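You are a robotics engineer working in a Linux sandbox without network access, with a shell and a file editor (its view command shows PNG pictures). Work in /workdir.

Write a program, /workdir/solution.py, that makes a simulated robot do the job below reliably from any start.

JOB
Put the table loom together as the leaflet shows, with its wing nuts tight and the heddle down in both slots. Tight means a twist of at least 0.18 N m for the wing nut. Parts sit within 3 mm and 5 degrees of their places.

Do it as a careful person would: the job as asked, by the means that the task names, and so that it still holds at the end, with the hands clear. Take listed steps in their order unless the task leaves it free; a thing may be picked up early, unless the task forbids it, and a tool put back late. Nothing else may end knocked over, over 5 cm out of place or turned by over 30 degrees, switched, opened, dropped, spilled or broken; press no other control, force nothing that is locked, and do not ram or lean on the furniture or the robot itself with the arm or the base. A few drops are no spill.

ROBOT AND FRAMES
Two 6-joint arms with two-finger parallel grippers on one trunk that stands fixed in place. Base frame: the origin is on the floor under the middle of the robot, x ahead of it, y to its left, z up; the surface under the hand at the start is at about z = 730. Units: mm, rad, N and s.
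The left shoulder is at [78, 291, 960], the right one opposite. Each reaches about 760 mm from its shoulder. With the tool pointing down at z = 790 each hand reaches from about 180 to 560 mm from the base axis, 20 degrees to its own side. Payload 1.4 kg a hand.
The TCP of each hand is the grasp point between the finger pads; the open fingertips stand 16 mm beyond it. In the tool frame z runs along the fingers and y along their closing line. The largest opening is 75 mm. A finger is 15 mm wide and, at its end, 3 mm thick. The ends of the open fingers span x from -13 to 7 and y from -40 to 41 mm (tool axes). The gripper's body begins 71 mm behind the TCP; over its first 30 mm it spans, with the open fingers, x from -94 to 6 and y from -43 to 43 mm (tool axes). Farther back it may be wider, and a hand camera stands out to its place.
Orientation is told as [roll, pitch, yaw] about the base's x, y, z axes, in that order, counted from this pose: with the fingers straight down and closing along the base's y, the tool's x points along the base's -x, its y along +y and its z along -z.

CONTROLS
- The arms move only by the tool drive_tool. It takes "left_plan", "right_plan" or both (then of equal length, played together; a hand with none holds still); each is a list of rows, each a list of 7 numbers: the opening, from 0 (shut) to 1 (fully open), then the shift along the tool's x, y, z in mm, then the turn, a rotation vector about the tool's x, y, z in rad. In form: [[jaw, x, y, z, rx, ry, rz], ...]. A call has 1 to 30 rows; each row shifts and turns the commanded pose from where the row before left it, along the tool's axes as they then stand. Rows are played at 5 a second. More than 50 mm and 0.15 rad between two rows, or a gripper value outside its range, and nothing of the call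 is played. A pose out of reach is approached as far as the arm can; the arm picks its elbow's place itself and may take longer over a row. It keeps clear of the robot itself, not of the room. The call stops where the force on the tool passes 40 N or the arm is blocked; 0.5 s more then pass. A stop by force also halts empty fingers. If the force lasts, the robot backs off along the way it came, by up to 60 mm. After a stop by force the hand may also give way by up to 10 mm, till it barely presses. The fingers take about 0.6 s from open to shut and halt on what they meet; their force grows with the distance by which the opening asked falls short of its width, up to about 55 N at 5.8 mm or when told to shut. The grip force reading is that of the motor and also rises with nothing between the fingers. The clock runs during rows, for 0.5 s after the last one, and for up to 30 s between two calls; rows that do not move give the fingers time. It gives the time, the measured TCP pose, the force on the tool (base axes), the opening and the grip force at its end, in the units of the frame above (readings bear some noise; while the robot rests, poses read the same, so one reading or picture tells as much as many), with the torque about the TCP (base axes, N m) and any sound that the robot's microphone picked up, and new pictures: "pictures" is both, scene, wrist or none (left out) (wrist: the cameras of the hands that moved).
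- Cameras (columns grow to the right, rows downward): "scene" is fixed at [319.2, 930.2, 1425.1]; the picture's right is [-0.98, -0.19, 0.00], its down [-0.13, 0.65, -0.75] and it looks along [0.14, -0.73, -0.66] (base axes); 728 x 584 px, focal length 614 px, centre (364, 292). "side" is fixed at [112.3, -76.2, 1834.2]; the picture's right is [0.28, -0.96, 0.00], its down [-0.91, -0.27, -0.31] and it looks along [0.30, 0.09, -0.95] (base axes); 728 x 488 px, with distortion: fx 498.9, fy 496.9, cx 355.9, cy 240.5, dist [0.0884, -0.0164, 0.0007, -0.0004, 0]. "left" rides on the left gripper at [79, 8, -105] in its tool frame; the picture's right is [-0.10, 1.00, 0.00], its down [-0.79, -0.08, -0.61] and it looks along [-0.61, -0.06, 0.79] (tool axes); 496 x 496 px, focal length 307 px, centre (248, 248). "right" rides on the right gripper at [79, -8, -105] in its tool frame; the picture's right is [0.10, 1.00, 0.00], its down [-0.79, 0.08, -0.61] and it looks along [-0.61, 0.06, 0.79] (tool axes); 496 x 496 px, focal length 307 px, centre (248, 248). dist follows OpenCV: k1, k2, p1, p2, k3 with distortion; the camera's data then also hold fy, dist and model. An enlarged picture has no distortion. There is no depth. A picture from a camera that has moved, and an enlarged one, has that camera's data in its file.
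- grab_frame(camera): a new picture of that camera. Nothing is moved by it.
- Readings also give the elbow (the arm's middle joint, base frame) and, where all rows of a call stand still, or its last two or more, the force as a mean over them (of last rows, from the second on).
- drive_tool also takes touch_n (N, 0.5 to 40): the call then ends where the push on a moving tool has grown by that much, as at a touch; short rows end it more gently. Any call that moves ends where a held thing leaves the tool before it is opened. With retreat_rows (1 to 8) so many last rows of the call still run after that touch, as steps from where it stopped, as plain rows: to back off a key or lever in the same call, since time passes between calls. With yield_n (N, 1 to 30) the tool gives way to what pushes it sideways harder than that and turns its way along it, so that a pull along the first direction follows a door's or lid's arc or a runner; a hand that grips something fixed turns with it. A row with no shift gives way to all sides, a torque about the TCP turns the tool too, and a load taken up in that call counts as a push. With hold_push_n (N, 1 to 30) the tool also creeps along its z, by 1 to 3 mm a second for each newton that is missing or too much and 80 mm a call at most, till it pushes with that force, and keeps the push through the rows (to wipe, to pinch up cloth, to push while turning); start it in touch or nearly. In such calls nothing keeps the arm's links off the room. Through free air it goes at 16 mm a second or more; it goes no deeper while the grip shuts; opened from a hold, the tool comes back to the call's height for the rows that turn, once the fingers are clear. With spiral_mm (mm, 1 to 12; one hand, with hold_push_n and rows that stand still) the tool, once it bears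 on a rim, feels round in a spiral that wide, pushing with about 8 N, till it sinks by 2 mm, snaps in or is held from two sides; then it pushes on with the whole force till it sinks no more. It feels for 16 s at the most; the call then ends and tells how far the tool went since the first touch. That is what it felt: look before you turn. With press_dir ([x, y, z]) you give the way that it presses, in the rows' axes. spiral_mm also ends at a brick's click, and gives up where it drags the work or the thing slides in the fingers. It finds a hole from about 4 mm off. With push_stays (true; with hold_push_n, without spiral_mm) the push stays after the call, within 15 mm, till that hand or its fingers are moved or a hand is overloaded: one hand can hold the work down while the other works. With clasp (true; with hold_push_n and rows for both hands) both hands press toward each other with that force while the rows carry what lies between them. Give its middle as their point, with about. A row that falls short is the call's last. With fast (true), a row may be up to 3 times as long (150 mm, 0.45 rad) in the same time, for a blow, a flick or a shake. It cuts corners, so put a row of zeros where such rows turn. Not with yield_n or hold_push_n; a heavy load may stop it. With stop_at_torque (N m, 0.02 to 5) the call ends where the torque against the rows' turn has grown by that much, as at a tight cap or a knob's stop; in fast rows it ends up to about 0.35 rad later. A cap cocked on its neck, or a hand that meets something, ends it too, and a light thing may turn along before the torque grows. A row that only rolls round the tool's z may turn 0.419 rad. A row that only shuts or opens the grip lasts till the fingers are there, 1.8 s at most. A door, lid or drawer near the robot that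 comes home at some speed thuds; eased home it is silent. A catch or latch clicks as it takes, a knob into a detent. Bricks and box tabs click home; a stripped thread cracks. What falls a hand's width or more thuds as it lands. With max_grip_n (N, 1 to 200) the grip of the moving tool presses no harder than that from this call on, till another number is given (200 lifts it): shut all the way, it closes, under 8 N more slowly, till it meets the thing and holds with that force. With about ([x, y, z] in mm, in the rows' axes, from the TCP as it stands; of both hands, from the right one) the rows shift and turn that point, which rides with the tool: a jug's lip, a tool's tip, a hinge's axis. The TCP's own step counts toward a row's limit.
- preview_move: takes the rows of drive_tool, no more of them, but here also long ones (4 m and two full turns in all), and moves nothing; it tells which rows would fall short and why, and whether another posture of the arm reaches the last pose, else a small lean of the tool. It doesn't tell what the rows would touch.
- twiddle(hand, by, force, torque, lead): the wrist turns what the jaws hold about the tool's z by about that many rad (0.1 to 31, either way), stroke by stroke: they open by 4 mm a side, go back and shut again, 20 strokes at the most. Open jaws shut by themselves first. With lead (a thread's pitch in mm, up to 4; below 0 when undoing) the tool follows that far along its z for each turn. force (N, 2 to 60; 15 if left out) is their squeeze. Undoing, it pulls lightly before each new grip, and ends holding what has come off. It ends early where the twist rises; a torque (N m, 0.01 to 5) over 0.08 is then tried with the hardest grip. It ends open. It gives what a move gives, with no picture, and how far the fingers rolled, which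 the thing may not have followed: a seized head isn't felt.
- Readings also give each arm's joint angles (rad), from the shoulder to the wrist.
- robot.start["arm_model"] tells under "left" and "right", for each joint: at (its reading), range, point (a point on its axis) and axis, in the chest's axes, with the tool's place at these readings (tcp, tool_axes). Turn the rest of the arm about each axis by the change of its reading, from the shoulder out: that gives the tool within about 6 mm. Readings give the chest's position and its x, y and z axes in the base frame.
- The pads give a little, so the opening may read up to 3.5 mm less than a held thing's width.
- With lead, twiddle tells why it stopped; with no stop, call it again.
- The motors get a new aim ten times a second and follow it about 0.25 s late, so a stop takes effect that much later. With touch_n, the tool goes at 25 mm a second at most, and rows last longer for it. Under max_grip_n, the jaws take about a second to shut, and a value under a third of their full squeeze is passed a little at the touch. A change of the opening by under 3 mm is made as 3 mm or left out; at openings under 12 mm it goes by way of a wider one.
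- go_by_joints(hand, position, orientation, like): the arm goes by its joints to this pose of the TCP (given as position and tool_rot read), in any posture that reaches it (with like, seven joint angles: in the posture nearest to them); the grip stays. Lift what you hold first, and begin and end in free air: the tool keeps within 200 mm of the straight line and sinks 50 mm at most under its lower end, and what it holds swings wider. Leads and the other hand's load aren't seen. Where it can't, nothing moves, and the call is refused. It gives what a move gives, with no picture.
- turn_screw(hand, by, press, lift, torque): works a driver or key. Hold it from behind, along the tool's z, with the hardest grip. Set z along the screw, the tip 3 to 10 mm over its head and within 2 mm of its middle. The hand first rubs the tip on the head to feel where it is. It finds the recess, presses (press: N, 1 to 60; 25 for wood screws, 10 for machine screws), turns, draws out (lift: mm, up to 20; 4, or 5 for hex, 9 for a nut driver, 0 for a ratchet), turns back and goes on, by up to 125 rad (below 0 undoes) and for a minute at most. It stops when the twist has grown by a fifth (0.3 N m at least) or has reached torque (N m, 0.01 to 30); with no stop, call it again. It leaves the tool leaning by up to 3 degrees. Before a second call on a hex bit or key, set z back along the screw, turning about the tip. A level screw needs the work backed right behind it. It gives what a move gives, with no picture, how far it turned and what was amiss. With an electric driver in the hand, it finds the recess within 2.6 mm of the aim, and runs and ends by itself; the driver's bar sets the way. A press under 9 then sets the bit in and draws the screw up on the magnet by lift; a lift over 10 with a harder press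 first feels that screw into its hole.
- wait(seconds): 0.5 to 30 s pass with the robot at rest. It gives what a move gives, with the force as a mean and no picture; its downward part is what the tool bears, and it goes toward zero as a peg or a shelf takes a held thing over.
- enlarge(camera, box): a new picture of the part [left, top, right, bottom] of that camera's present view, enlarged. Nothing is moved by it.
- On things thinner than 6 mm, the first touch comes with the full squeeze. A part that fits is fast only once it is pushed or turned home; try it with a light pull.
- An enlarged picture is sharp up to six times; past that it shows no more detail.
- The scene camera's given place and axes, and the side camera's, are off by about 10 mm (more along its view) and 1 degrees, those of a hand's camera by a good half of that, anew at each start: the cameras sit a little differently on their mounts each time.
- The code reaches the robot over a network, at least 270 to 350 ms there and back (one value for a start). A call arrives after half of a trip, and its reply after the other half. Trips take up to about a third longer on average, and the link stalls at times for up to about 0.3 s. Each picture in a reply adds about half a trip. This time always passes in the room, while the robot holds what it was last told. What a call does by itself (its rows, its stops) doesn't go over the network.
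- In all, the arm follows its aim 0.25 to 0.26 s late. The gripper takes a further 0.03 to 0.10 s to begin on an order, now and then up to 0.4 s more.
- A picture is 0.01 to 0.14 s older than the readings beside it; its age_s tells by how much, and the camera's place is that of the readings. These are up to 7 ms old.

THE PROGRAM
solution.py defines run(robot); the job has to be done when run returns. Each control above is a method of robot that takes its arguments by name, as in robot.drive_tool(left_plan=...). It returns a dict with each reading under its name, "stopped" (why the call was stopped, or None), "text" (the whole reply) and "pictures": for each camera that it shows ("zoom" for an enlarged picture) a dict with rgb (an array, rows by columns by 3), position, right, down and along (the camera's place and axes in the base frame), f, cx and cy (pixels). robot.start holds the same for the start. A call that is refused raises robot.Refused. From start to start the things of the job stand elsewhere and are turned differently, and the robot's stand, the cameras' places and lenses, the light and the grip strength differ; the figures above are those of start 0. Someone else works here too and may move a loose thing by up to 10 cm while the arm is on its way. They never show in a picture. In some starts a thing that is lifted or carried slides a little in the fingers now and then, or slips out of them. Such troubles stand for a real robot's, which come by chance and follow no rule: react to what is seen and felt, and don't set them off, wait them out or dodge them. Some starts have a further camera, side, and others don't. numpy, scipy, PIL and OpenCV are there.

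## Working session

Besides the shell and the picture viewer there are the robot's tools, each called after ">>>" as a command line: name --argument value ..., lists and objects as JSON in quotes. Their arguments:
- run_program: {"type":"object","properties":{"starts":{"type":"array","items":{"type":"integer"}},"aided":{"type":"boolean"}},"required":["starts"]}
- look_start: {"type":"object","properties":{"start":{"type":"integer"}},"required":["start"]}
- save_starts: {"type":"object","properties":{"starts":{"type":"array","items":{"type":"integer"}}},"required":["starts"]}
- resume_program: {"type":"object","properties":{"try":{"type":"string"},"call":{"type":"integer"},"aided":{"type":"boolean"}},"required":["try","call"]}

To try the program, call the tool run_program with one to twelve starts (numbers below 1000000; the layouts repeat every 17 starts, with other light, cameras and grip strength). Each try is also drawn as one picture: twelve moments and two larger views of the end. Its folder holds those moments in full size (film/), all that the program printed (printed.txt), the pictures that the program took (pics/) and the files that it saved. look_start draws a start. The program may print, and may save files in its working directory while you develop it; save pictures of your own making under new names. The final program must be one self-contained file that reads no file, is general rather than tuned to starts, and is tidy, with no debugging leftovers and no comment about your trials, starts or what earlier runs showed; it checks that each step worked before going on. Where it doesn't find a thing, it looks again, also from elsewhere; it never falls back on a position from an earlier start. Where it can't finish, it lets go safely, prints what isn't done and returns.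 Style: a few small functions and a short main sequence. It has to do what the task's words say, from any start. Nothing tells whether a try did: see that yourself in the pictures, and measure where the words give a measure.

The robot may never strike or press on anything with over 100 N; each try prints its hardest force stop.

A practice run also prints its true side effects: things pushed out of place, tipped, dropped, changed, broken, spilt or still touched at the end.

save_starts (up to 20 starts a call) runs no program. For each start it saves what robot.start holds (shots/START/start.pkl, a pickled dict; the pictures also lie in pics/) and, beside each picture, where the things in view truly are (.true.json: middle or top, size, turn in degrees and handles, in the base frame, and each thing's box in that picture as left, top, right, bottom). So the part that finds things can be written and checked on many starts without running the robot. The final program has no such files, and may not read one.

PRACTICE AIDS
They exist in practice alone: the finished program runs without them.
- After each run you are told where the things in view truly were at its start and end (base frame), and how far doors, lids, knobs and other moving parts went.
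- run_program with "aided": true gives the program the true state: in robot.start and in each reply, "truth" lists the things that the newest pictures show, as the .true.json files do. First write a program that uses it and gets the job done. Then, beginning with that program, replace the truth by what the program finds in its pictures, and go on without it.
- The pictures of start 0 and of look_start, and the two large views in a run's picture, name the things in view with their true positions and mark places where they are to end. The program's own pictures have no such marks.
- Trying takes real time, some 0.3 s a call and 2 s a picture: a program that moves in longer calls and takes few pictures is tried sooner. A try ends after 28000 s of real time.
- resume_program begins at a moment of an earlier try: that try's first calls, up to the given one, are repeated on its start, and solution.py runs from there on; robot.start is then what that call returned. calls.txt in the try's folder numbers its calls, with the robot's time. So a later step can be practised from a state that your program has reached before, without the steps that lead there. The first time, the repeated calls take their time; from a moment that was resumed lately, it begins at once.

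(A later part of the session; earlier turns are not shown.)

>>> run_program --starts '[1785,1788,1789,1790,1794,1795,1797,1800,1801,1701]' --aided true

```text
start 1785: the program ran to its end; ended at 443 s after 149 calls; force stops 0; side effects: none; picture: runs/047_start1785/film.png
truly, at the start (base frame, mm): loom bed middle [427.0, 194.0, 770.0], turned -96.0 degrees; frame riser middle [474.0, 21.0, 737.0], turned 82.0 degrees; frame riser middle [318.0, -149.0, 737.0], turned 143.0 degrees; frame riser middle [478.0, -78.0, 737.0], turned -104.0 degrees; frame riser middle [400.0, -36.0, 737.0], turned -21.0 degrees; side rail middle [574.0, 489.0, 746.0], turned -81.0 degrees; side rail middle [569.0, 577.0, 746.0], turned -104.0 degrees; warp beam middle [563.0, 369.0, 741.0], turned -1.0 degrees; warp beam middle [482.0, 424.0, 741.0], turned 4.0 degrees; heddle block middle [411.0, 13.0, 751.0], turned 89.0 degrees; heddle block middle [531.0, -130.0, 751.0], turned -89.0 degrees; rigid heddle middle [634.0, 206.0, 772.0], turned -67.0 degrees; wound shuttle middle [383.0, -288.0, 739.0], turned -173.0 degrees; wing nut middle [619.0, 37.0, 739.0], turned 157.0 degrees; wing nut middle [755.0, -104.0, 739.0], turned 136.0 degrees; wing nut middle [385.0, -177.0, 739.0], turned -39.0 degrees
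truly, at the end (base frame, mm): loom bed middle [427.0, 194.0, 770.0], turned -96.0 degrees; frame riser middle [474.0, 21.0, 737.0], turned 82.0 degrees; frame riser middle [318.0, -149.0, 737.0], turned 143.0 degrees; frame riser middle [478.0, -78.0, 737.0], turned -104.0 degrees; frame riser middle [411.0, 535.0, 737.0], turned -161.0 degrees; side rail middle [574.0, 489.0, 746.0], turned -81.0 degrees; side rail middle [569.0, 577.0, 746.0], turned -104.0 degrees; warp beam middle [563.0, 369.0, 741.0], turned -1.0 degrees; warp beam middle [482.0, 424.0, 741.0], turned 4.0 degrees; heddle block middle [411.0, 13.0, 751.0], turned 89.0 degrees; heddle block middle [531.0, -130.0, 751.0], turned -89.0 degrees; rigid heddle middle [634.0, 206.0, 772.0], turned -67.0 degrees; wound shuttle middle [577.0, -414.0, 739.0], turned -93.0 degrees; wing nut middle [619.0, 37.0, 739.0], turned 157.0 degrees; wing nut middle [755.0, -104.0, 739.0], turned 136.0 degrees; wing nut middle [380.0, -182.0, 739.0], turned 27.0 degrees

start 1788: the program ran to its end; ended at 498 s after 179 calls; force stops 0; side effects: tl riser1 on the floor; picture: runs/047_start1788/film.png
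truly, at the start (base frame, mm): loom bed middle [388.0, 97.0, 770.0], turned -99.0 degrees; frame riser middle [449.0, -236.0, 737.0], turned -68.0 degrees; frame riser middle [517.0, -110.0, 737.0], turned 152.0 degrees; frame riser middle [303.0, -335.0, 737.0], turned -118.0 degrees; frame riser middle [283.0, -224.0, 737.0], turned 70.0 degrees; side rail middle [419.0, 514.0, 746.0], turned 78.0 degrees; side rail middle [378.0, 411.0, 746.0], turned -109.0 degrees; warp beam middle [443.0, 281.0, 741.0], turned 179.0 degrees; warp beam middle [562.0, 325.0, 741.0], turned 1.0 degrees; heddle block middle [648.0, 156.0, 751.0], turned 169.0 degrees; heddle block middle [266.0, -105.0, 751.0], turned 8.0 degrees; rigid heddle middle [584.0, 78.0, 772.0], turned -84.0 degrees; wound shuttle middle [612.0, -165.0, 739.0], turned 1.0 degrees; wing nut middle [316.0, -103.0, 739.0], turned 60.0 degrees; wing nut middle [552.0, -318.0, 739.0], turned 12.0 degrees; wing nut middle [354.0, -251.0, 739.0], turned 176.0 degrees
truly, at the end (base frame, mm): loom bed middle [388.0, 97.0, 770.0], turned -99.0 degrees; frame riser middle [141.0, -834.0, 7.0], turned -78.0 degrees; frame riser middle [517.0, -110.0, 737.0], turned 152.0 degrees; frame riser middle [303.0, -335.0, 737.0], turned -118.0 degrees; frame riser middle [283.0, -224.0, 737.0], turned 70.0 degrees; side rail middle [582.0, 493.0, 746.0], turned 160.0 degrees; side rail middle [378.0, 411.0, 746.0], turned -109.0 degrees; warp beam middle [443.0, 281.0, 741.0], turned 179.0 degrees; warp beam middle [562.0, 325.0, 741.0], turned 1.0 degrees; heddle block middle [648.0, 156.0, 751.0], turned 169.0 degrees; heddle block middle [394.0, -416.0, 751.0], turned 134.0 degrees; rigid heddle middle [584.0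, 78.0, 772.0], turned -84.0 degrees; wound shuttle middle [612.0, -165.0, 739.0], turned 1.0 degrees; wing nut middle [316.0, -103.0, 739.0], turned 60.0 degrees; wing nut middle [552.0, -318.0, 739.0], turned 12.0 degrees; wing nut middle [354.0, -251.0, 739.0], turned 176.0 degrees

start 1789: the program ran to its end; ended at 379 s after 131 calls; force stops 0; side effects: none; picture: runs/047_start1789/film.png
truly, at the start (base frame, mm): loom bed middle [432.0, 161.0, 770.0], turned -89.0 degrees; frame riser middle [547.0, -78.0, 737.0], turned -20.0 degrees; frame riser middle [483.0, -50.0, 737.0], turned -50.0 degrees; frame riser middle [263.0, 290.0, 737.0], turned 2.0 degrees; frame riser middle [279.0, -237.0, 737.0], turned -55.0 degrees; side rail middle [460.0, 499.0, 746.0], turned -92.0 degrees; side rail middle [564.0, 562.0, 746.0], turned -79.0 degrees; warp beam middle [533.0, 382.0, 741.0], turned -5.0 degrees; warp beam middle [403.0, 445.0, 741.0], turned 1.0 degrees; heddle block middle [285.0, 121.0, 751.0], turned 0.0 degrees; heddle block middle [630.0, -129.0, 751.0], turned 34.0 degrees; rigid heddle middle [609.0, 185.0, 772.0], turned -92.0 degrees; wound shuttle middle [547.0, -214.0, 739.0], turned 79.0 degrees; wing nut middle [482.0, -185.0, 739.0], turned 43.0 degrees; wing nut middle [412.0, -139.0, 739.0], turned 1.0 degrees; wing nut middle [388.0, -96.0, 739.0], turned -151.0 degrees
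truly, at the end (base frame, mm): loom bed middle [432.0, 161.0, 770.0], turned -89.0 degrees; frame riser middle [547.0, -78.0, 737.0], turned -20.0 degrees; frame riser middle [483.0, -50.0, 737.0], turned -50.0 degrees; frame riser middle [263.0, 290.0, 737.0], turned 2.0 degrees; frame riser middle [279.0, -237.0, 737.0], turned -55.0 degrees; side rail middle [406.0, 606.0, 746.0], turned -90.0 degrees; side rail middle [564.0, 562.0, 746.0], turned -79.0 degrees; warp beam middle [533.0, 382.0, 741.0], turned -5.0 degrees; warp beam middle [403.0, 445.0, 741.0], turned 1.0 degrees; heddle block middle [285.0, 121.0, 751.0], turned 0.0 degrees; heddle block middle [630.0, -129.0, 751.0], turned 34.0 degrees; rigid heddle middle [609.0, 185.0, 772.0], turned -92.0 degrees; wound shuttle middle [486.0, -316.0, 739.0], turned 56.0 degrees; wing nut middle [482.0, -185.0, 739.0], turned 43.0 degrees; wing nut middle [412.0, -139.0, 739.0], turned 1.0 degrees; wing nut middle [388.0, -96.0, 739.0], turned -151.0 degrees

start 1790: the program ran to its end; ended at 473 s after 171 calls; force stops 0; side effects: none; picture: runs/047_start1790/film.png
truly, at the start (base frame, mm): loom bed middle [467.0, 0.0, 770.0], turned -89.0 degrees; frame riser middle [353.0, -341.0, 737.0], turned 180.0 degrees; frame riser middle [306.0, -256.0, 737.0], turned 13.0 degrees; frame riser middle [319.0, 56.0, 737.0], turned -107.0 degrees; frame riser middle [368.0, -198.0, 737.0], turned -86.0 degrees; side rail middle [462.0, 366.0, 746.0], turned -98.0 degrees; side rail middle [401.0, 440.0, 746.0], turned 96.0 degrees; warp beam middle [562.0, 194.0, 741.0], turned 6.0 degrees; warp beam middle [518.0, 291.0, 741.0], turned -2.0 degrees; heddle block middle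 [446.0, -193.0, 751.0], turned -86.0 degrees; heddle block middle [523.0, -296.0, 751.0], turned -129.0 degrees; rigid heddle middle [637.0, 22.0, 772.0], turned -82.0 degrees; wound shuttle middle [619.0, -227.0, 739.0], turned -92.0 degrees; wing nut middle [685.0, -339.0, 739.0], turned 57.0 degrees; wing nut middle [692.0, -231.0, 739.0], turned -3.0 degrees; wing nut middle [413.0, -282.0, 739.0], turned 147.0 degrees
truly, at the end (base frame, mm): loom bed middle [467.0, 0.0, 770.0], turned -89.0 degrees; frame riser middle [353.0, -341.0, 737.0], turned 180.0 degrees; frame riser middle [306.0, -256.0, 737.0], turned 13.0 degrees; frame riser middle [418.0, 379.0, 737.0], turned -38.0 degrees; frame riser middle [368.0, -198.0, 737.0], turned -86.0 degrees; side rail middle [600.0, 413.0, 746.0], turned -66.0 degrees; side rail middle [401.0, 440.0, 746.0], turned 96.0 degrees; warp beam middle [562.0, 194.0, 741.0], turned 6.0 degrees; warp beam middle [530.0, 229.0, 741.0], turned 5.0 degrees; heddle block middle [446.0, -193.0, 751.0], turned -86.0 degrees; heddle block middle [523.0, -296.0, 751.0], turned -129.0 degrees; rigid heddle middle [637.0, 22.0, 772.0], turned -82.0 degrees; wound shuttle middle [619.0, -227.0, 739.0], turned -92.0 degrees; wing nut middle [685.0, -339.0, 739.0], turned 57.0 degrees; wing nut middle [692.0, -231.0, 739.0], turned -3.0 degrees; wing nut middle [413.0, -282.0, 739.0], turned 147.0 degrees

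start 1794: the program ran to its end; ended at 366 s after 127 calls; force stops 0; side effects: none; picture: runs/047_start1794/film.png
truly, at the start (base frame, mm): loom bed middle [453.0, 116.0, 770.0], turned 108.0 degrees; frame riser middle [387.0, -123.0, 737.0], turned -178.0 degrees; frame riser middle [723.0, -122.0, 737.0], turned -105.0 degrees; frame riser middle [422.0, -312.0, 737.0], turned -93.0 degrees; frame riser middle [463.0, -203.0, 737.0], turned 38.0 degrees; side rail middle [476.0, 441.0, 746.0], turned -86.0 degrees; side rail middle [474.0, 521.0, 746.0], turned -78.0 degrees; warp beam middle [479.0, 332.0, 741.0], turned 0.0 degrees; warp beam middle [553.0, 391.0, 741.0], turned 0.0 degrees; heddle block middle [372.0, -176.0, 751.0], turned 13.0 degrees; heddle block middle [536.0, -133.0, 751.0], turned -5.0 degrees; rigid heddle middle [672.0, 200.0, 772.0], turned -74.0 degrees; wound shuttle middle [638.0, -32.0, 739.0], turned 91.0 degrees; wing nut middle [503.0, -194.0, 739.0], turned 91.0 degrees; wing nut middle [478.0, -346.0, 739.0], turned 43.0 degrees; wing nut middle [478.0, -102.0, 739.0], turned -134.0 degrees
truly, at the end (base frame, mm): loom bed middle [453.0, 116.0, 770.0], turned 108.0 degrees; frame riser middle [387.0, -123.0, 737.0], turned -178.0 degrees; frame riser middle [723.0, -122.0, 737.0], turned -105.0 degrees; frame riser middle [422.0, -312.0, 737.0], turned -93.0 degrees; frame riser middle [463.0, -203.0, 737.0], turned 38.0 degrees; side rail middle [476.0, 441.0, 746.0], turned -86.0 degrees; side rail middle [474.0, 521.0, 746.0], turned -78.0 degrees; warp beam middle [420.0, 312.0, 741.0], turned 0.0 degrees; warp beam middle [553.0, 391.0, 741.0], turned 0.0 degrees; heddle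 block middle [372.0, -176.0, 751.0], turned 13.0 degrees; heddle block middle [536.0, -133.0, 751.0], turned -5.0 degrees; rigid heddle middle [672.0, 200.0, 772.0], turned -74.0 degrees; wound shuttle middle [638.0, -32.0, 739.0], turned 91.0 degrees; wing nut middle [503.0, -194.0, 739.0], turned 91.0 degrees; wing nut middle [482.0, -362.0, 739.0], turned 110.0 degrees; wing nut middle [478.0, -102.0, 739.0], turned -134.0 degrees

start 1795: the program ran to its end; ended at 455 s after 160 calls; force stops 0; side effects: none; picture: runs/047_start1795/film.png
truly, at the start (base frame, mm): loom bed middle [420.0, 125.0, 770.0], turned -90.0 degrees; frame riser middle [509.0, -255.0, 737.0], turned 110.0 degrees; frame riser middle [313.0, -268.0, 737.0], turned 156.0 degrees; frame riser middle [266.0, 68.0, 737.0], turned -72.0 degrees; frame riser middle [454.0, -280.0, 737.0], turned -87.0 degrees; side rail middle [405.0, 431.0, 746.0], turned -89.0 degrees; side rail middle [378.0, 486.0, 746.0], turned -92.0 degrees; warp beam middle [409.0, 310.0, 741.0], turned -169.0 degrees; warp beam middle [384.0, 382.0, 741.0], turned 3.0 degrees; heddle block middle [662.0, -15.0, 751.0], turned 159.0 degrees; heddle block middle [306.0, -105.0, 751.0], turned -9.0 degrees; rigid heddle middle [583.0, 121.0, 772.0], turned -91.0 degrees; wound shuttle middle [577.0, -149.0, 739.0], turned -76.0 degrees; wing nut middle [258.0, 163.0, 739.0], turned -18.0 degrees; wing nut middle [669.0, 208.0, 739.0], turned -92.0 degrees; wing nut middle [385.0, -190.0, 739.0], turned 109.0 degrees
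truly, at the end (base frame, mm): loom bed middle [420.0, 125.0, 770.0], turned -90.0 degrees; frame riser middle [509.0, -255.0, 737.0], turned 110.0 degrees; frame riser middle [313.0, -268.0, 737.0], turned 156.0 degrees; frame riser middle [266.0, 68.0, 737.0], turned -72.0 degrees; frame riser middle [454.0, -280.0, 737.0], turned -87.0 degrees; side rail middle [405.0, 431.0, 746.0], turned -89.0 degrees; side rail middle [378.0, 486.0, 746.0], turned -92.0 degrees; warp beam middle [512.0, 570.0, 741.0], turned 179.0 degrees; warp beam middle [384.0, 382.0, 741.0], turned 3.0 degrees; heddle block middle [662.0, -15.0, 751.0], turned 159.0 degrees; heddle block middle [336.0, -546.0, 753.0], turned -139.0 degrees; rigid heddle middle [583.0, 121.0, 772.0], turned -91.0 degrees; wound shuttle middle [577.0, -149.0, 739.0], turned -76.0 degrees; wing nut middle [258.0, 163.0, 739.0], turned -18.0 degrees; wing nut middle [669.0, 208.0, 739.0], turned -92.0 degrees; wing nut middle [385.0, -190.0, 739.0], turned 109.0 degrees

start 1797: the program ran to its end; ended at 524 s after 185 calls; force stops 0; side effects: none; picture: runs/047_start1797/film.png
truly, at the start (base frame, mm): loom bed middle [471.0, 119.0, 770.0], turned -94.0 degrees; frame riser middle [624.0, 21.0, 737.0], turned 176.0 degrees; frame riser middle [457.0, -151.0, 737.0], turned -48.0 degrees; frame riser middle [428.0, -265.0, 737.0], turned 53.0 degrees; frame riser middle [502.0, -228.0, 737.0], turned 70.0 degrees; side rail middle [511.0, 482.0, 746.0], turned -108.0 degrees; side rail middle [524.0, 565.0, 746.0], turned -97.0 degrees; warp beam middle [474.0, 326.0, 741.0], turned -2.0 degrees; warp beam middle [465.0, 380.0, 741.0], turned -3.0 degrees; heddle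 block middle [567.0, -135.0, 751.0], turned -25.0 degrees; heddle block middle [354.0, -66.0, 751.0], turned 174.0 degrees; rigid heddle middle [648.0, 208.0, 772.0], turned -88.0 degrees; wound shuttle middle [647.0, -200.0, 739.0], turned 74.0 degrees; wing nut middle [553.0, -48.0, 739.0], turned 174.0 degrees; wing nut middle [386.0, -133.0, 739.0], turned 3.0 degrees; wing nut middle [403.0, -61.0, 739.0], turned -109.0 degrees
truly, at the end (base frame, mm): loom bed middle [471.0, 119.0, 770.0], turned -94.0 degrees; frame riser middle [624.0, 21.0, 737.0], turned 176.0 degrees; frame riser middle [457.0, -151.0, 737.0], turned -48.0 degrees; frame riser middle [428.0, -265.0, 737.0], turned 53.0 degrees; frame riser middle [502.0, -228.0, 737.0], turned 70.0 degrees; side rail middle [511.0, 482.0, 746.0], turned -108.0 degrees; side rail middle [524.0, 565.0, 746.0], turned -97.0 degrees; warp beam middle [474.0, 326.0, 741.0], turned -2.0 degrees; warp beam middle [518.0, 373.0, 741.0], turned 3.0 degrees; heddle block middle [567.0, -135.0, 751.0], turned -25.0 degrees; heddle block middle [360.0, -507.0, 741.0], turned 35.0 degrees; rigid heddle middle [648.0, 208.0, 772.0], turned -88.0 degrees; wound shuttle middle [647.0, -200.0, 739.0], turned 74.0 degrees; wing nut middle [553.0, -48.0, 739.0], turned 174.0 degrees; wing nut middle [386.0, -133.0, 739.0], turned 3.0 degrees; wing nut middle [323.0, 504.0, 739.0], turned -69.0 degrees

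start 1800: the program ran to its end; ended at 539 s after 189 calls; force stops 0; side effects: none; picture: runs/047_start1800/film.png
truly, at the start (base frame, mm): loom bed middle [370.0, 89.0, 770.0], turned -90.0 degrees; frame riser middle [273.0, -96.0, 737.0], turned -165.0 degrees; frame riser middle [347.0, -183.0, 737.0], turned -114.0 degrees; frame riser middle [438.0, -367.0, 737.0], turned 69.0 degrees; frame riser middle [411.0, -207.0, 737.0], turned 169.0 degrees; side rail middle [352.0, 393.0, 746.0], turned -88.0 degrees; side rail middle [313.0, 493.0, 746.0], turned -91.0 degrees; warp beam middle [361.0, 267.0, 741.0], turned 0.0 degrees; warp beam middle [337.0, 330.0, 741.0], turned -7.0 degrees; heddle block middle [275.0, -285.0, 751.0], turned -36.0 degrees; heddle block middle [222.0, -25.0, 751.0], turned 24.0 degrees; rigid heddle middle [536.0, 145.0, 772.0], turned -80.0 degrees; wound shuttle middle [542.0, -187.0, 739.0], turned -55.0 degrees; wing nut middle [302.0, -401.0, 739.0], turned -78.0 degrees; wing nut middle [417.0, -144.0, 739.0], turned -72.0 degrees; wing nut middle [366.0, -125.0, 739.0], turned -117.0 degrees
truly, at the end (base frame, mm): loom bed middle [370.0, 89.0, 770.0], turned -90.0 degrees; frame riser middle [273.0, -96.0, 737.0], turned -165.0 degrees; frame riser middle [347.0, -183.0, 737.0], turned -114.0 degrees; frame riser middle [438.0, -367.0, 737.0], turned 69.0 degrees; frame riser middle [411.0, -207.0, 737.0], turned 169.0 degrees; side rail middle [352.0, 393.0, 746.0], turned -88.0 degrees; side rail middle [503.0, 505.0, 746.0], turned -97.0 degrees; warp beam middle [361.0, 267.0, 741.0], turned 0.0 degrees; warp beam middle [337.0, 330.0, 741.0], turned -7.0 degrees; heddle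 block middle [275.0, -285.0, 751.0], turned -36.0 degrees; heddle block middle [400.0, -304.0, 751.0], turned 26.0 degrees; rigid heddle middle [536.0, 145.0, 772.0], turned -80.0 degrees; wound shuttle middle [542.0, -187.0, 739.0], turned -55.0 degrees; wing nut middle [302.0, -401.0, 739.0], turned -78.0 degrees; wing nut middle [557.0, 434.0, 739.0], turned 69.0 degrees; wing nut middle [366.0, -125.0, 739.0], turned -117.0 degrees

start 1801: the program ran to its end; ended at 444 s after 155 calls; force stops 0; side effects: none; picture: runs/047_start1801/film.png
truly, at the start (base frame, mm): loom bed middle [345.0, 61.0, 770.0], turned 1.0 degrees; frame riser middle [537.0, -98.0, 737.0], turned -137.0 degrees; frame riser middle [263.0, -406.0, 737.0], turned 17.0 degrees; frame riser middle [205.0, -284.0, 737.0], turned 55.0 degrees; frame riser middle [400.0, -135.0, 737.0], turned -148.0 degrees; side rail middle [300.0, 329.0, 746.0], turned 94.0 degrees; side rail middle [523.0, 414.0, 746.0], turned -76.0 degrees; warp beam middle [353.0, 228.0, 741.0], turned -2.0 degrees; warp beam middle [370.0, 277.0, 741.0], turned 1.0 degrees; heddle block middle [611.0, 87.0, 751.0], turned -159.0 degrees; heddle block middle [218.0, -167.0, 751.0], turned -129.0 degrees; rigid heddle middle [534.0, 73.0, 772.0], turned -96.0 degrees; wound shuttle middle [538.0, -321.0, 739.0], turned -60.0 degrees; wing nut middle [429.0, -218.0, 739.0], turned -7.0 degrees; wing nut middle [360.0, -316.0, 739.0], turned 177.0 degrees; wing nut middle [382.0, -365.0, 739.0], turned 134.0 degrees
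truly, at the end (base frame, mm): loom bed middle [345.0, 61.0, 770.0], turned 1.0 degrees; frame riser middle [537.0, -98.0, 737.0], turned -137.0 degrees; frame riser middle [263.0, -406.0, 737.0], turned 17.0 degrees; frame riser middle [205.0, -284.0, 737.0], turned 55.0 degrees; frame riser middle [616.0, -273.0, 737.0], turned -146.0 degrees; side rail middle [300.0, 329.0, 746.0], turned 94.0 degrees; side rail middle [523.0, 414.0, 746.0], turned -76.0 degrees; warp beam middle [353.0, 228.0, 741.0], turned -2.0 degrees; warp beam middle [370.0, 277.0, 741.0], turned 1.0 degrees; heddle block middle [611.0, 87.0, 751.0], turned -159.0 degrees; rigid heddle middle [534.0, 73.0, 772.0], turned -96.0 degrees; wound shuttle middle [491.0, -353.0, 739.0], turned -60.0 degrees; wing nut middle [320.0, 412.0, 739.0], turned 21.0 degrees; wing nut middle [360.0, -316.0, 739.0], turned 177.0 degrees; wing nut middle [382.0, -365.0, 739.0], turned 134.0 degrees; wing nut middle [279.0, -297.0, 739.0], turned 52.0 degrees

start 1701: the program ran to its end; ended at 478 s after 166 calls; force stops 0; side effects: none; picture: runs/047_start1701/film.png
truly, at the start (base frame, mm): loom bed middle [339.0, 69.0, 770.0], turned -16.0 degrees; frame riser middle [411.0, -158.0, 737.0], turned -62.0 degrees; frame riser middle [359.0, -117.0, 737.0], turned -27.0 degrees; frame riser middle [298.0, -141.0, 737.0], turned -138.0 degrees; frame riser middle [306.0, -360.0, 737.0], turned -72.0 degrees; side rail middle [332.0, 377.0, 746.0], turned 84.0 degrees; side rail middle [366.0, 479.0, 746.0], turned 66.0 degrees; warp beam middle [347.0, 267.0, 741.0], turned 1.0 degrees; warp beam middle [385.0, 316.0, 741.0], turned 3.0 degrees; heddle block middle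 [313.0, -254.0, 751.0], turned -61.0 degrees; heddle block middle [572.0, -3.0, 751.0], turned -26.0 degrees; rigid heddle middle [557.0, 154.0, 772.0], turned -79.0 degrees; wound shuttle middle [560.0, -278.0, 739.0], turned -91.0 degrees; wing nut middle [516.0, -131.0, 739.0], turned -16.0 degrees; wing nut middle [502.0, -311.0, 739.0], turned -76.0 degrees; wing nut middle [378.0, -410.0, 739.0], turned 122.0 degrees
truly, at the end (base frame, mm): loom bed middle [339.0, 69.0, 770.0], turned -16.0 degrees; frame riser middle [522.0, -471.0, 737.0], turned -85.0 degrees; frame riser middle [359.0, -117.0, 737.0], turned -27.0 degrees; frame riser middle [298.0, -141.0, 737.0], turned -138.0 degrees; frame riser middle [306.0, -360.0, 737.0], turned -72.0 degrees; side rail middle [332.0, 377.0, 746.0], turned 84.0 degrees; side rail middle [601.0, 399.0, 746.0], turned 159.0 degrees; warp beam middle [347.0, 267.0, 741.0], turned 1.0 degrees; warp beam middle [385.0, 316.0, 741.0], turned 3.0 degrees; heddle block middle [313.0, -254.0, 751.0], turned -61.0 degrees; heddle block middle [572.0, -3.0, 751.0], turned -26.0 degrees; rigid heddle middle [557.0, 154.0, 772.0], turned -79.0 degrees; wound shuttle middle [600.0, -428.0, 746.0], turned 27.0 degrees; wing nut middle [516.0, -131.0, 739.0], turned -16.0 degrees; wing nut middle [502.0, -311.0, 739.0], turned -76.0 degrees; wing nut middle [378.0, -410.0, 739.0], turned 122.0 degrees
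```

```bash
cd /workdir; grep -a "TOPPLE\|CASE\|RESULT\|rival\|TROUBLE" runs/047_start*/notes.txt | cut -c1-220 | head -150
```

```text
runs/047_start1701/notes.txt:TOPPLE riser 20 1.25 [ 540. -520.]
runs/047_start1701/notes.txt:rival fallen riser [ 2.46  1.7  -8.8 ] -169.67 0.14
runs/047_start1701/notes.txt:rival fallen riser [-0.87 -1.26 -0.79] 156.84 0.15
runs/047_start1701/notes.txt:rival fallen riser [-0.89 -2.18 -2.31] -155.92 0.15
runs/047_start1701/notes.txt:TOPPLE shuttle 20 1.25 [ 600. -420.]
runs/047_start1701/notes.txt:TOPPLE rail 20 1.25 [600. 400.]
runs/047_start1701/notes.txt:TOPPLED [' shuttle[600, -428, 746] 27/5']
runs/047_start1701/notes.txt:CASE riser [ 540. -520.] [array([ 530.62, -472.83])]
runs/047_start1701/notes.txt:rival fallen riser [ 8.14  5.31 -0.42] -64.51 0.21
runs/047_start1701/notes.txt:rival fallen riser [-3.04 -0.46 -1.86] 20.08 0.21
runs/047_start1701/notes.txt:RESULT riser riser [' shuttle[600, -428, 746] 27/5']
runs/047_start1701/notes.txt:CASE shuttle [ 600. -420.] [array([ 609.77, -434.  ])]
runs/047_start1701/notes.txt:rival fallen shuttle [-4.12 -5.12 -5.21] 26.73 0.34
runs/047_start1701/notes.txt:rival fallen shuttle [-1.59 -5.94 -4.45] 27.43 0.3
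runs/047_start1701/notes.txt:rival fallen shuttle [-1.98  0.11  1.03] -154.96 0.22
runs/047_start1701/notes.txt:RESULT shuttle shuttle [' shuttle[600, -428, 746] 27/5']
runs/047_start1701/notes.txt:CASE rail [600. 400.] [array([607.02, 402.81])]
runs/047_start1701/notes.txt:RESULT rail rail [' shuttle[600, -428, 746] 27/5']
runs/047_start1785/notes.txt:TOPPLE shuttle 20 1.25 [ 580. -420.]
runs/047_start1785/notes.txt:TOPPLE nut 6 1.25 [340. -20.]
runs/047_start1785/notes.txt:rival fallen nut [ 4.72 -2.94 -1.22] -29.89 0.15
runs/047_start1785/notes.txt:TROUBLE the fingers have missed the nut call 85
runs/047_start1785/notes.txt:TOPPLE riser 20 1.25 [480. 540.]
runs/047_start1785/notes.txt:rival fallen riser [-0.25 -3.    1.39] -108.2 0.15
runs/047_start1785/notes.txt:rival fallen riser [ 0.52  0.7  -2.39] -136.64 0.15
runs/047_start1785/notes.txt:rival fallen riser [ 4.19  2.96 -1.27] 28.23 0.2
runs/047_start1785/notes.txt:TOPPLED []
runs/047_start1785/notes.txt:CASE shuttle [ 580. -420.] [array([ 576.39, -419.52])]
runs/047_start1785/notes.txt:RESULT shuttle shuttle []
runs/047_start1785/notes.txt:CASE riser [480. 540.] []
runs/047_start1788/notes.txt:TOPPLE block 0 1.25 [ 380. -320.]
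runs/047_start1788/notes.txt:TOPPLE riser 20 1.25 [ 300. -520.]
runs/047_start1788/notes.txt:rival fallen riser [ 4.92  5.44 -7.22] -176.63 0.14
runs/047_start1788/notes.txt:rival fallen riser [-0.5   0.94 -2.55] -179.17 0.15
runs/047_start1788/notes.txt:rival fallen riser [-2.69 -0.5  -1.39] 15.59 0.17
runs/047_start1788/notes.txt:TOPPLE rail 20 1.25 [580. 500.]
runs/047_start1788/notes.txt:TOPPLED [' block[366, -335, 741] -112/90']
runs/047_start1788/notes.txt:CASE block [ 380. -320.] [array([ 367.05, -337.99])]
runs/047_start1788/notes.txt:rival fallen block [ 5.72  3.22 -4.73] -111.7 0.62
runs/047_start1788/notes.txt:TROUBLE the block has tipped over call 148
runs/047_start1788/notes.txt:rival block [-1.31  5.92  3.85] 158.28 0.28
runs/047_start1788/notes.txt:rival block [2.   5.94 2.76] 158.3 0.26
runs/047_start1788/notes.txt:RESULT block block []
runs/047_start1788/notes.txt:CASE riser [ 300. -520.] []
runs/047_start1788/notes.txt:CASE rail [580. 500.] [array([585.51, 498.24])]
runs/047_start1788/notes.txt:RESULT rail rail []
runs/047_start1789/notes.txt:TOPPLE shuttle 20 1.25 [ 480. -320.]
runs/047_start1789/notes.txt:NO TOPPLE beam
runs/047_start1789/notes.txt:TOPPLE rail 20 1.25 [380. 600.]
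runs/047_start1789/notes.txt:rival fallen rail [9.35 4.87 0.15] -2.68 0.31
runs/047_start1789/notes.txt:rival fallen rail [9.28 2.56 0.31] 177.42 0.32
runs/047_start1789/notes.txt:rival fallen rail [-0.18  2.29 -2.39] 177.4 0.35
runs/047_start1789/notes.txt:TOPPLED []
runs/047_start1789/notes.txt:CASE shuttle [ 480. -320.] [array([ 486.89, -324.08])]
runs/047_start1789/notes.txt:RESULT shuttle shuttle []
runs/047_start1789/notes.txt:CASE rail [380. 600.] [array([412.78, 607.87])]
runs/047_start1789/notes.txt:RESULT rail rail []
runs/047_start1790/notes.txt:TOPPLE riser 20 1.25 [340. 260.]
runs/047_start1790/notes.txt:rival fallen riser [ 2.84 -3.6   1.16] -93.14 0.16
runs/047_start1790/notes.txt:rival fallen riser [ 2.1   2.52 -1.1 ] 54.62 0.17
runs/047_start1790/notes.txt:TOPPLE beam 20 1.25 [600. 300.]
runs/047_start1790/notes.txt:TROUBLE the arm was stopped on its way call 83
runs/047_start1790/notes.txt:TOPPLE rail 20 1.25 [600. 420.]
runs/047_start1790/notes.txt:TOPPLED [' riser[390, 270, 741] 73/90']
runs/047_start1790/notes.txt:CASE riser [340. 260.] [array([393.44, 272.2 ])]
runs/047_start1790/notes.txt:rival fallen riser [ 1.42 -1.54  0.09] 162.14 0.65
runs/047_start1790/notes.txt:TROUBLE the riser has tipped over call 141
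runs/047_start1790/notes.txt:RESULT riser riser [' riser[418, 379, 737] -38/180']
runs/047_start1790/notes.txt:CASE rail [600. 420.] [array([605.01, 414.81])]
runs/047_start1790/notes.txt:RESULT rail rail [' riser[418, 379, 737] -38/180']
runs/047_start1794/notes.txt:TOPPLE beam 28 1.25 [420. 320.]
runs/047_start1794/notes.txt:NO TOPPLE rail
runs/047_start1794/notes.txt:TOPPLE nut 6 1.25 [ 600. -380.]
runs/047_start1794/notes.txt:rival fallen nut [ 2.5  -5.72 -1.44] -64.17 0.2
runs/047_start1794/notes.txt:rival fallen nut [8.47 5.24 2.41] 169.31 0.15
runs/047_start1794/notes.txt:TROUBLE the fingers have missed the nut call 84
runs/047_start1794/notes.txt:TOPPLED []
runs/047_start1794/notes.txt:CASE beam [420. 320.] [array([417.61, 312.89])]
runs/047_start1794/notes.txt:RESULT beam beam []
runs/047_start1795/notes.txt:TOPPLE block 0 1.25 [ 480. -180.]
runs/047_start1795/notes.txt:TOPPLE beam 20 1.25 [520. 560.]
runs/047_start1795/notes.txt:NO TOPPLE shuttle
runs/047_start1795/notes.txt:TOPPLED [' block[460, -186, 741] -154/90']
runs/047_start1795/notes.txt:CASE block [ 480. -180.] [array([ 466.11, -188.27])]
runs/047_start1795/notes.txt:rival fallen block [ 4.71  2.09 -2.95] -154.97 0.77
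runs/047_start1795/notes.txt:TROUBLE the block has tipped over call 129
runs/047_start1795/notes.txt:rival fallen block [ 2.39 -4.14 -7.49] 40.87 0.18
runs/047_start1795/notes.txt:RESULT block block [' block[336, -546, 753] -139/4']
runs/047_start1795/notes.txt:CASE beam [520. 560.] [array([521.67, 571.72])]
runs/047_start1795/notes.txt:RESULT beam beam [' block[336, -546, 753] -139/4']
runs/047_start1797/notes.txt:TOPPLE nut 12 1.25 [320. 500.]
runs/047_start1797/notes.txt:rival fallen nut [ 5.6  -3.61  0.74] -3.52 0.26
runs/047_start1797/notes.txt:TOPPLE block 0 1.57 [ 500. -500.]
runs/047_start1797/notes.txt:TOPPLE beam 28 1.25 [520. 380.]
runs/047_start1797/notes.txt:TOPPLED [' block[515, -474, 741] 76/90']
runs/047_start1797/notes.txt:CASE nut [320. 500.] [array([322.48, 504.32])]
runs/047_start1797/notes.txt:rival fallen nut [ 3.34  3.05 -0.58] -159.5 0.14
runs/047_start1797/notes.txt:RESULT nut nut [' block[515, -474, 741] 76/90']
runs/047_start1797/notes.txt:CASE block [ 500. -500.] [array([ 500.97, -475.39])]
runs/047_start1797/notes.txt:rival fallen block [ 6.83 -7.02 -5.26] 66.63 0.66
runs/047_start1797/notes.txt:TROUBLE the block has tipped over call 156
runs/047_start1797/notes.txt:rival fallen block [  5.24 -12.01  -1.82] 133.77 0.17
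runs/047_start1797/notes.txt:TROUBLE the block is not where it should be call 178
runs/047_start1797/notes.txt:RESULT block block [' block[360, -507, 741] 35/90']
runs/047_start1797/notes.txt:CASE beam [520. 380.] [array([516.81, 370.35])]
runs/047_start1797/notes.txt:RESULT beam beam [' block[360, -507, 741] 35/90']
runs/047_start1800/notes.txt:TOPPLE block 0 0.8 [ 500. -420.]
runs/047_start1800/notes.txt:rival fallen block [ 8.57  3.3  -1.98] 25.66 0.2
runs/047_start1800/notes.txt:TOPPLE nut 6 1.25 [560. 440.]
runs/047_start1800/notes.txt:rival fallen nut [16.09 -2.49 -5.  ] 9.77 0.18
runs/047_start1800/notes.txt:rival fallen nut [7.99 1.91 2.27] -125.51 0.17
runs/047_start1800/notes.txt:rival fallen nut [-0.17 11.12  2.6 ] -144.15 0.22
runs/047_start1800/notes.txt:TOPPLE rail 20 1.25 [500. 500.]
runs/047_start1800/notes.txt:TOPPLED [' block[458, -443, 741] 38/90']
runs/047_start1800/notes.txt:CASE block [ 500. -420.] [array([ 463.61, -435.77])]
runs/047_start1800/notes.txt:rival fallen block [13.73 -5.1  -4.91] -141.96 0.63
runs/047_start1800/notes.txt:TROUBLE the block has tipped over call 149
runs/047_start1800/notes.txt:RESULT block block []
runs/047_start1800/notes.txt:CASE nut [560. 440.] [array([567.87, 439.97])]
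runs/047_start1800/notes.txt:rival fallen nut [-8.38 -0.89 -1.59] 94.93 0.12
runs/047_start1800/notes.txt:rival fallen nut [ 3.78  8.35 -2.77] 64.78 0.2
runs/047_start1800/notes.txt:RESULT nut nut []
runs/047_start1800/notes.txt:CASE rail [500. 500.] [array([510.86, 513.  ])]
runs/047_start1800/notes.txt:RESULT rail rail []
runs/047_start1801/notes.txt:TOPPLE riser 20 1.25 [ 600. -260.]
runs/047_start1801/notes.txt:rival fallen riser [ 1.05  1.55 -7.81] 5.21 0.16
runs/047_start1801/notes.txt:TOPPLE shuttle 20 1.25 [ 380. -540.]
runs/047_start1801/notes.txt:rival fallen shuttle [-5.71 -1.51 -0.33] -60.42 0.02
runs/047_start1801/notes.txt:TROUBLE the shuttle is not where it should be call 78
runs/047_start1801/notes.txt:TOPPLE nut 6 1.25 [320. 420.]
runs/047_start1801/notes.txt:TOPPLED [' riser[616, -273, 737] -146/180']
runs/047_start1801/notes.txt:CASE riser [ 600. -260.] [array([ 610.66, -272.53])]
runs/047_start1801/notes.txt:RESULT riser riser [' riser[616, -273, 737] -146/180']
runs/047_start1801/notes.txt:CASE nut [320. 420.] [array([314.68, 417.77])]
runs/047_start1801/notes.txt:rival fallen nut [ 0.86 -8.2  -1.09] -121.83 0.13
runs/047_start1801/notes.txt:rival fallen nut [ 3.42 -7.88 -1.62] -146.74 0.14
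runs/047_start1801/notes.txt:RESULT nut nut [' riser[616, -273, 737] -146/180']
```

```bash
cd /workdir; cat tmp/topple_main.py; wc -l src/*.py; cat build.sh; cat dev/save.py
```

```text
def topple(bench, part, rng):
    spots = free_spots(bench, part)
    spots = [spots[i] for i in rng.permutation(len(spots))[:1500]]
    ways = [t for t in takes(bench, part, part.pose, True) if t.grasp is t.grasp.settled and t.grasp.cost < 3 and t.has_room(bench, t.source)]
    for height, roll, take, sign in product((0, 6, 12, 20, 28), (1.57, 1.4, 1.25, 0.8)[:4 if part.kind == "block" else 3], ways, SIDES):
        R = frame(R=rot((sign * roll, 0, 0)))
        tipped = shift(z=height - apply(R, part.shape.skin)[:, 2].min()) @ R
        if room(raised(tipped, TABLE) @ take.grasp.pose, take.grasp.opening, ()) > 1:
            for S in spots:
                T = S @ tipped
                if 280 < distance(take.arm, T) < 560 and take.ease(T, 25) > 0.12 and take.has_room(bench, T):
                    plan = take.to(T, 0)
                    note("TOPPLE", part.kind, height, roll, T[:2, 3])
                    pick(bench, plan)
                    bench.travel(plan.arm, reachable(plan.arm, raised(T @ inv(plan.held), 25)))
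                    stroke(plan.arm, raised(T @ inv(plan.held), 8), 8)
                    let_go(bench, plan.arm, plan.grasp.opening, 25)
                    part.pose = flat(T)
                    return T
    note("NO TOPPLE", part.kind)


def run(robot):
    robot = Logged(robot)
    bench = Bench(robot)
    rng = np.random.RandomState(int(robot.start["pictures"]["left"]["rgb"].sum()) % 100000)
    bench.explore(0)
    save(bench, f"bench{robot.n}.pkl")
    places = []
    for kind in rng.permutation(list(FALLS))[:3]:
        try:
            part = min(bench.loose(kind), key=lambda p: min(abs(distance(a, p.pose) - 400) for a in bench.arms))
            T = topple(bench, part, rng)
            places += [(str(kind), T)] * (T is not None)
        except Trouble as trouble:
            note("TROUBLE", trouble, "call", robot.n)
            release(bench)
    bench.explore(1)
    save(bench, f"bench{robot.n}.pkl")
    robot.grab_frame(camera="scene"); note("TOPPLED", [t for t in robot.all().split(";") if not t.endswith("/0")])
    for kind, T in places:
        near = [p for p in bench.loose(kind) if norm((p.pose - T)[:2, 3]) < 60]
        note("CASE", kind, T[:2, 3], [p.pose[:2, 3] for p in near])
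        for part in near[:1]:
            for step in range(4):
                try:
                    if part.fallen:
                        relay(bench, part, None)
                        if not part.fallen:
                            break
                    else:
                        hover(bench, next(t for t in takes(bench, part, part.pose, True) if t.has_room(bench, t.source)))
                        break
                except (Trouble, StopIteration) as trouble:
                    note("TROUBLE", trouble, "call", robot.n)
                    release(bench)
                    if part not in bench.parts:
                        break
            robot.grab_frame(camera="scene"); note("RESULT", kind, part.form, [t for t in robot.all().split(";") if not t.endswith("/0")])
   88 src/a_base.py
   13 src/a_debug.py
  100 src/b_shape.py
   67 src/b_tparts.py
  184 src/c_vision.py
   63 src/d_chain.py
  123 src/e_arm.py
   63 src/f_calib.py
  116 src/g_find.py
  291 src/h_bench.py
  173 src/i_plan.py
  370 src/j_work.py
  112 src/k_nuts.py
  110 src/l_far.py
   78 src/m_main.py
 1951 total
#!/bin/bash
# build.sh main_file : sources + a main
cd /workdir; cat src/[a-y]_*.py "$@" > solution.py
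def save(bench,name='bench.pkl'):
    def flatten(o): return {k:v for k,v in o.__dict__.items() if k not in('shape','chain','robot','reply','optics')}
    d=dict(arms=[dict(flatten(a),optics=dict(f=a.optics['f'])) for a in bench.arms],chains=[a.chain.__dict__ for a in bench.arms],parts=[flatten(p) for p in bench.parts],bed=flatten(bench.bed),busy=None if bench.busy is None else bench.arms.index(bench.busy),bare=None if bench.bare is None else np.packbits(bench.bare>0))
    pickle.dump(d,open(name,'wb'))
def restore(robot,path):
    d=pickle.load(open(path,'rb')); b=Bench.__new__(Bench); b.arms=[]
    for fa,fc in zip(d['arms'],d['chains']):
        a=Arm.__new__(Arm); a.__dict__.update(fa); a.chain=Chain.__new__(Chain); a.chain.__dict__.update(fc); a.robot=robot; a.jaw_sent=a.jaw; b.arms.append(a)
    def part(f):
        p=Part(f['kind'],f['pose']); p.__dict__.update(f); p.shape=SHAPES[p.form]; return p
    b.parts=[part(f) for f in d['parts']]; b.bed=part(d['bed']); b.busy=None if d['busy'] is None else b.arms[d['busy']]
    [setattr(p,"on_stand",p.kind=="heddle" and abs(p.pose[2,3]-738)<3) for p in b.parts]; b.loom=b.bed.shape; b.carried=b.watcher=None; b.mishaps=[]; b.phantoms=[]
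    b.bare=np.float32(np.unpackbits(d['bare'])[:GRID[...,0].size].reshape(GRID.shape[:2])) if d.get('bare') is not None else None
    for p in b.seated()[:1]: b.fix(p,p.seat)
    return b
CAP=68*60
class Logged:
    def __init__(s,r,n=0): n or pickle.dump(r.start,open('start.pkl','wb')); s.r=r; s.start=r.start; s.Refused=r.Refused; s.n=n; s.t0=time.time()
    truth=()
    def short(s,t): return f"{t['name'].split()[-1]}{[round(v) for v in t['centre']]} {t['yaw']:.0f}/{t.get('tilt')}"
    def near(s,T,kind=''): return [s.short(t) for t in s.truth if norm(np.array(t['centre'][:2])-T[:2,3])<30 and t['name'].endswith(kind)]
    def all(s): return '; '.join(s.short(t) for t in s.truth)
    def __getattr__(s,name):
        f=getattr(s.r,name)
        def g(**k):
            out=f(**k); s.n+=1
            if time.time()-s.t0>CAP: note('END CAP',s.all()); raise SystemError('dev cap')
            if out.get('truth') and name=='grab_frame': t=out['truth']; s.truth=t['things'] if isinstance(t,dict) else t
            if name not in('grab_frame','enlarge'):
                extra=[l for l in out['text'].split('\n') if not l.startswith(('left_','right_','clock','chest','stopped')) and 'joints allow' not in l and 'out of reach' not in l]
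                extra=[l for l in extra if not l.startswith('stops so far')]
                if extra: note('TEXT',s.n,extra)
                open('replies.txt','a').write(f"#{s.n} {name} {[(a,len(b) if a.endswith('plan') else b) for a,b in k.items()]}\n{out['text']}\n")
            return out
        return g
MID={'bed':39.5,'shuttle':8.5,'riser':7,'rail':16,'beam':11.5,'nut':9,'block':21,'heddle':34}
def true_error(bench,bed):
    """estimate minus truth of the held part's centre, in the true bed's axes; and true tilt"""
    plan=bench.carried; held=plan.held; arm=plan.arm; k=plan.part.kind; T=arm.pose()@held; c=apply(T,(0,0,MID[k]))
    tb=[t for t in arm.robot.truth if t['name']=='loom bed']; tp=[t for t in arm.robot.truth if t['name'].endswith(k) and norm(np.array(t['centre'])-c)<30]
    if not tb or not tp: return None
    B=shift(*tb[0]['centre'][:2],730,yaw_of(bed)+wrap(np.radians(tb[0]['yaw'])-yaw_of(bed),PI))
    return np.r_[apply(inv(bed),c)-apply(inv(B),tp[0]['centre']),tp[0]['tilt']].round(1)
def record(tag,bench,views,**k):
    arm=views[0].arm
    with open('records.pkl','ab') as f:
        pickle.dump(dict(tag=tag,views=[(v.n,v.gap) for v in views],side=arm.side,bed=bench.bed.pose,parts=[(p.kind,p.pose,p.seat) for p in bench.parts],
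            truth=arm.robot.truth,force=arm.reply[arm.side+'_force'],call=arm.robot.n,shown=SHOWN[0],**k),f)
```

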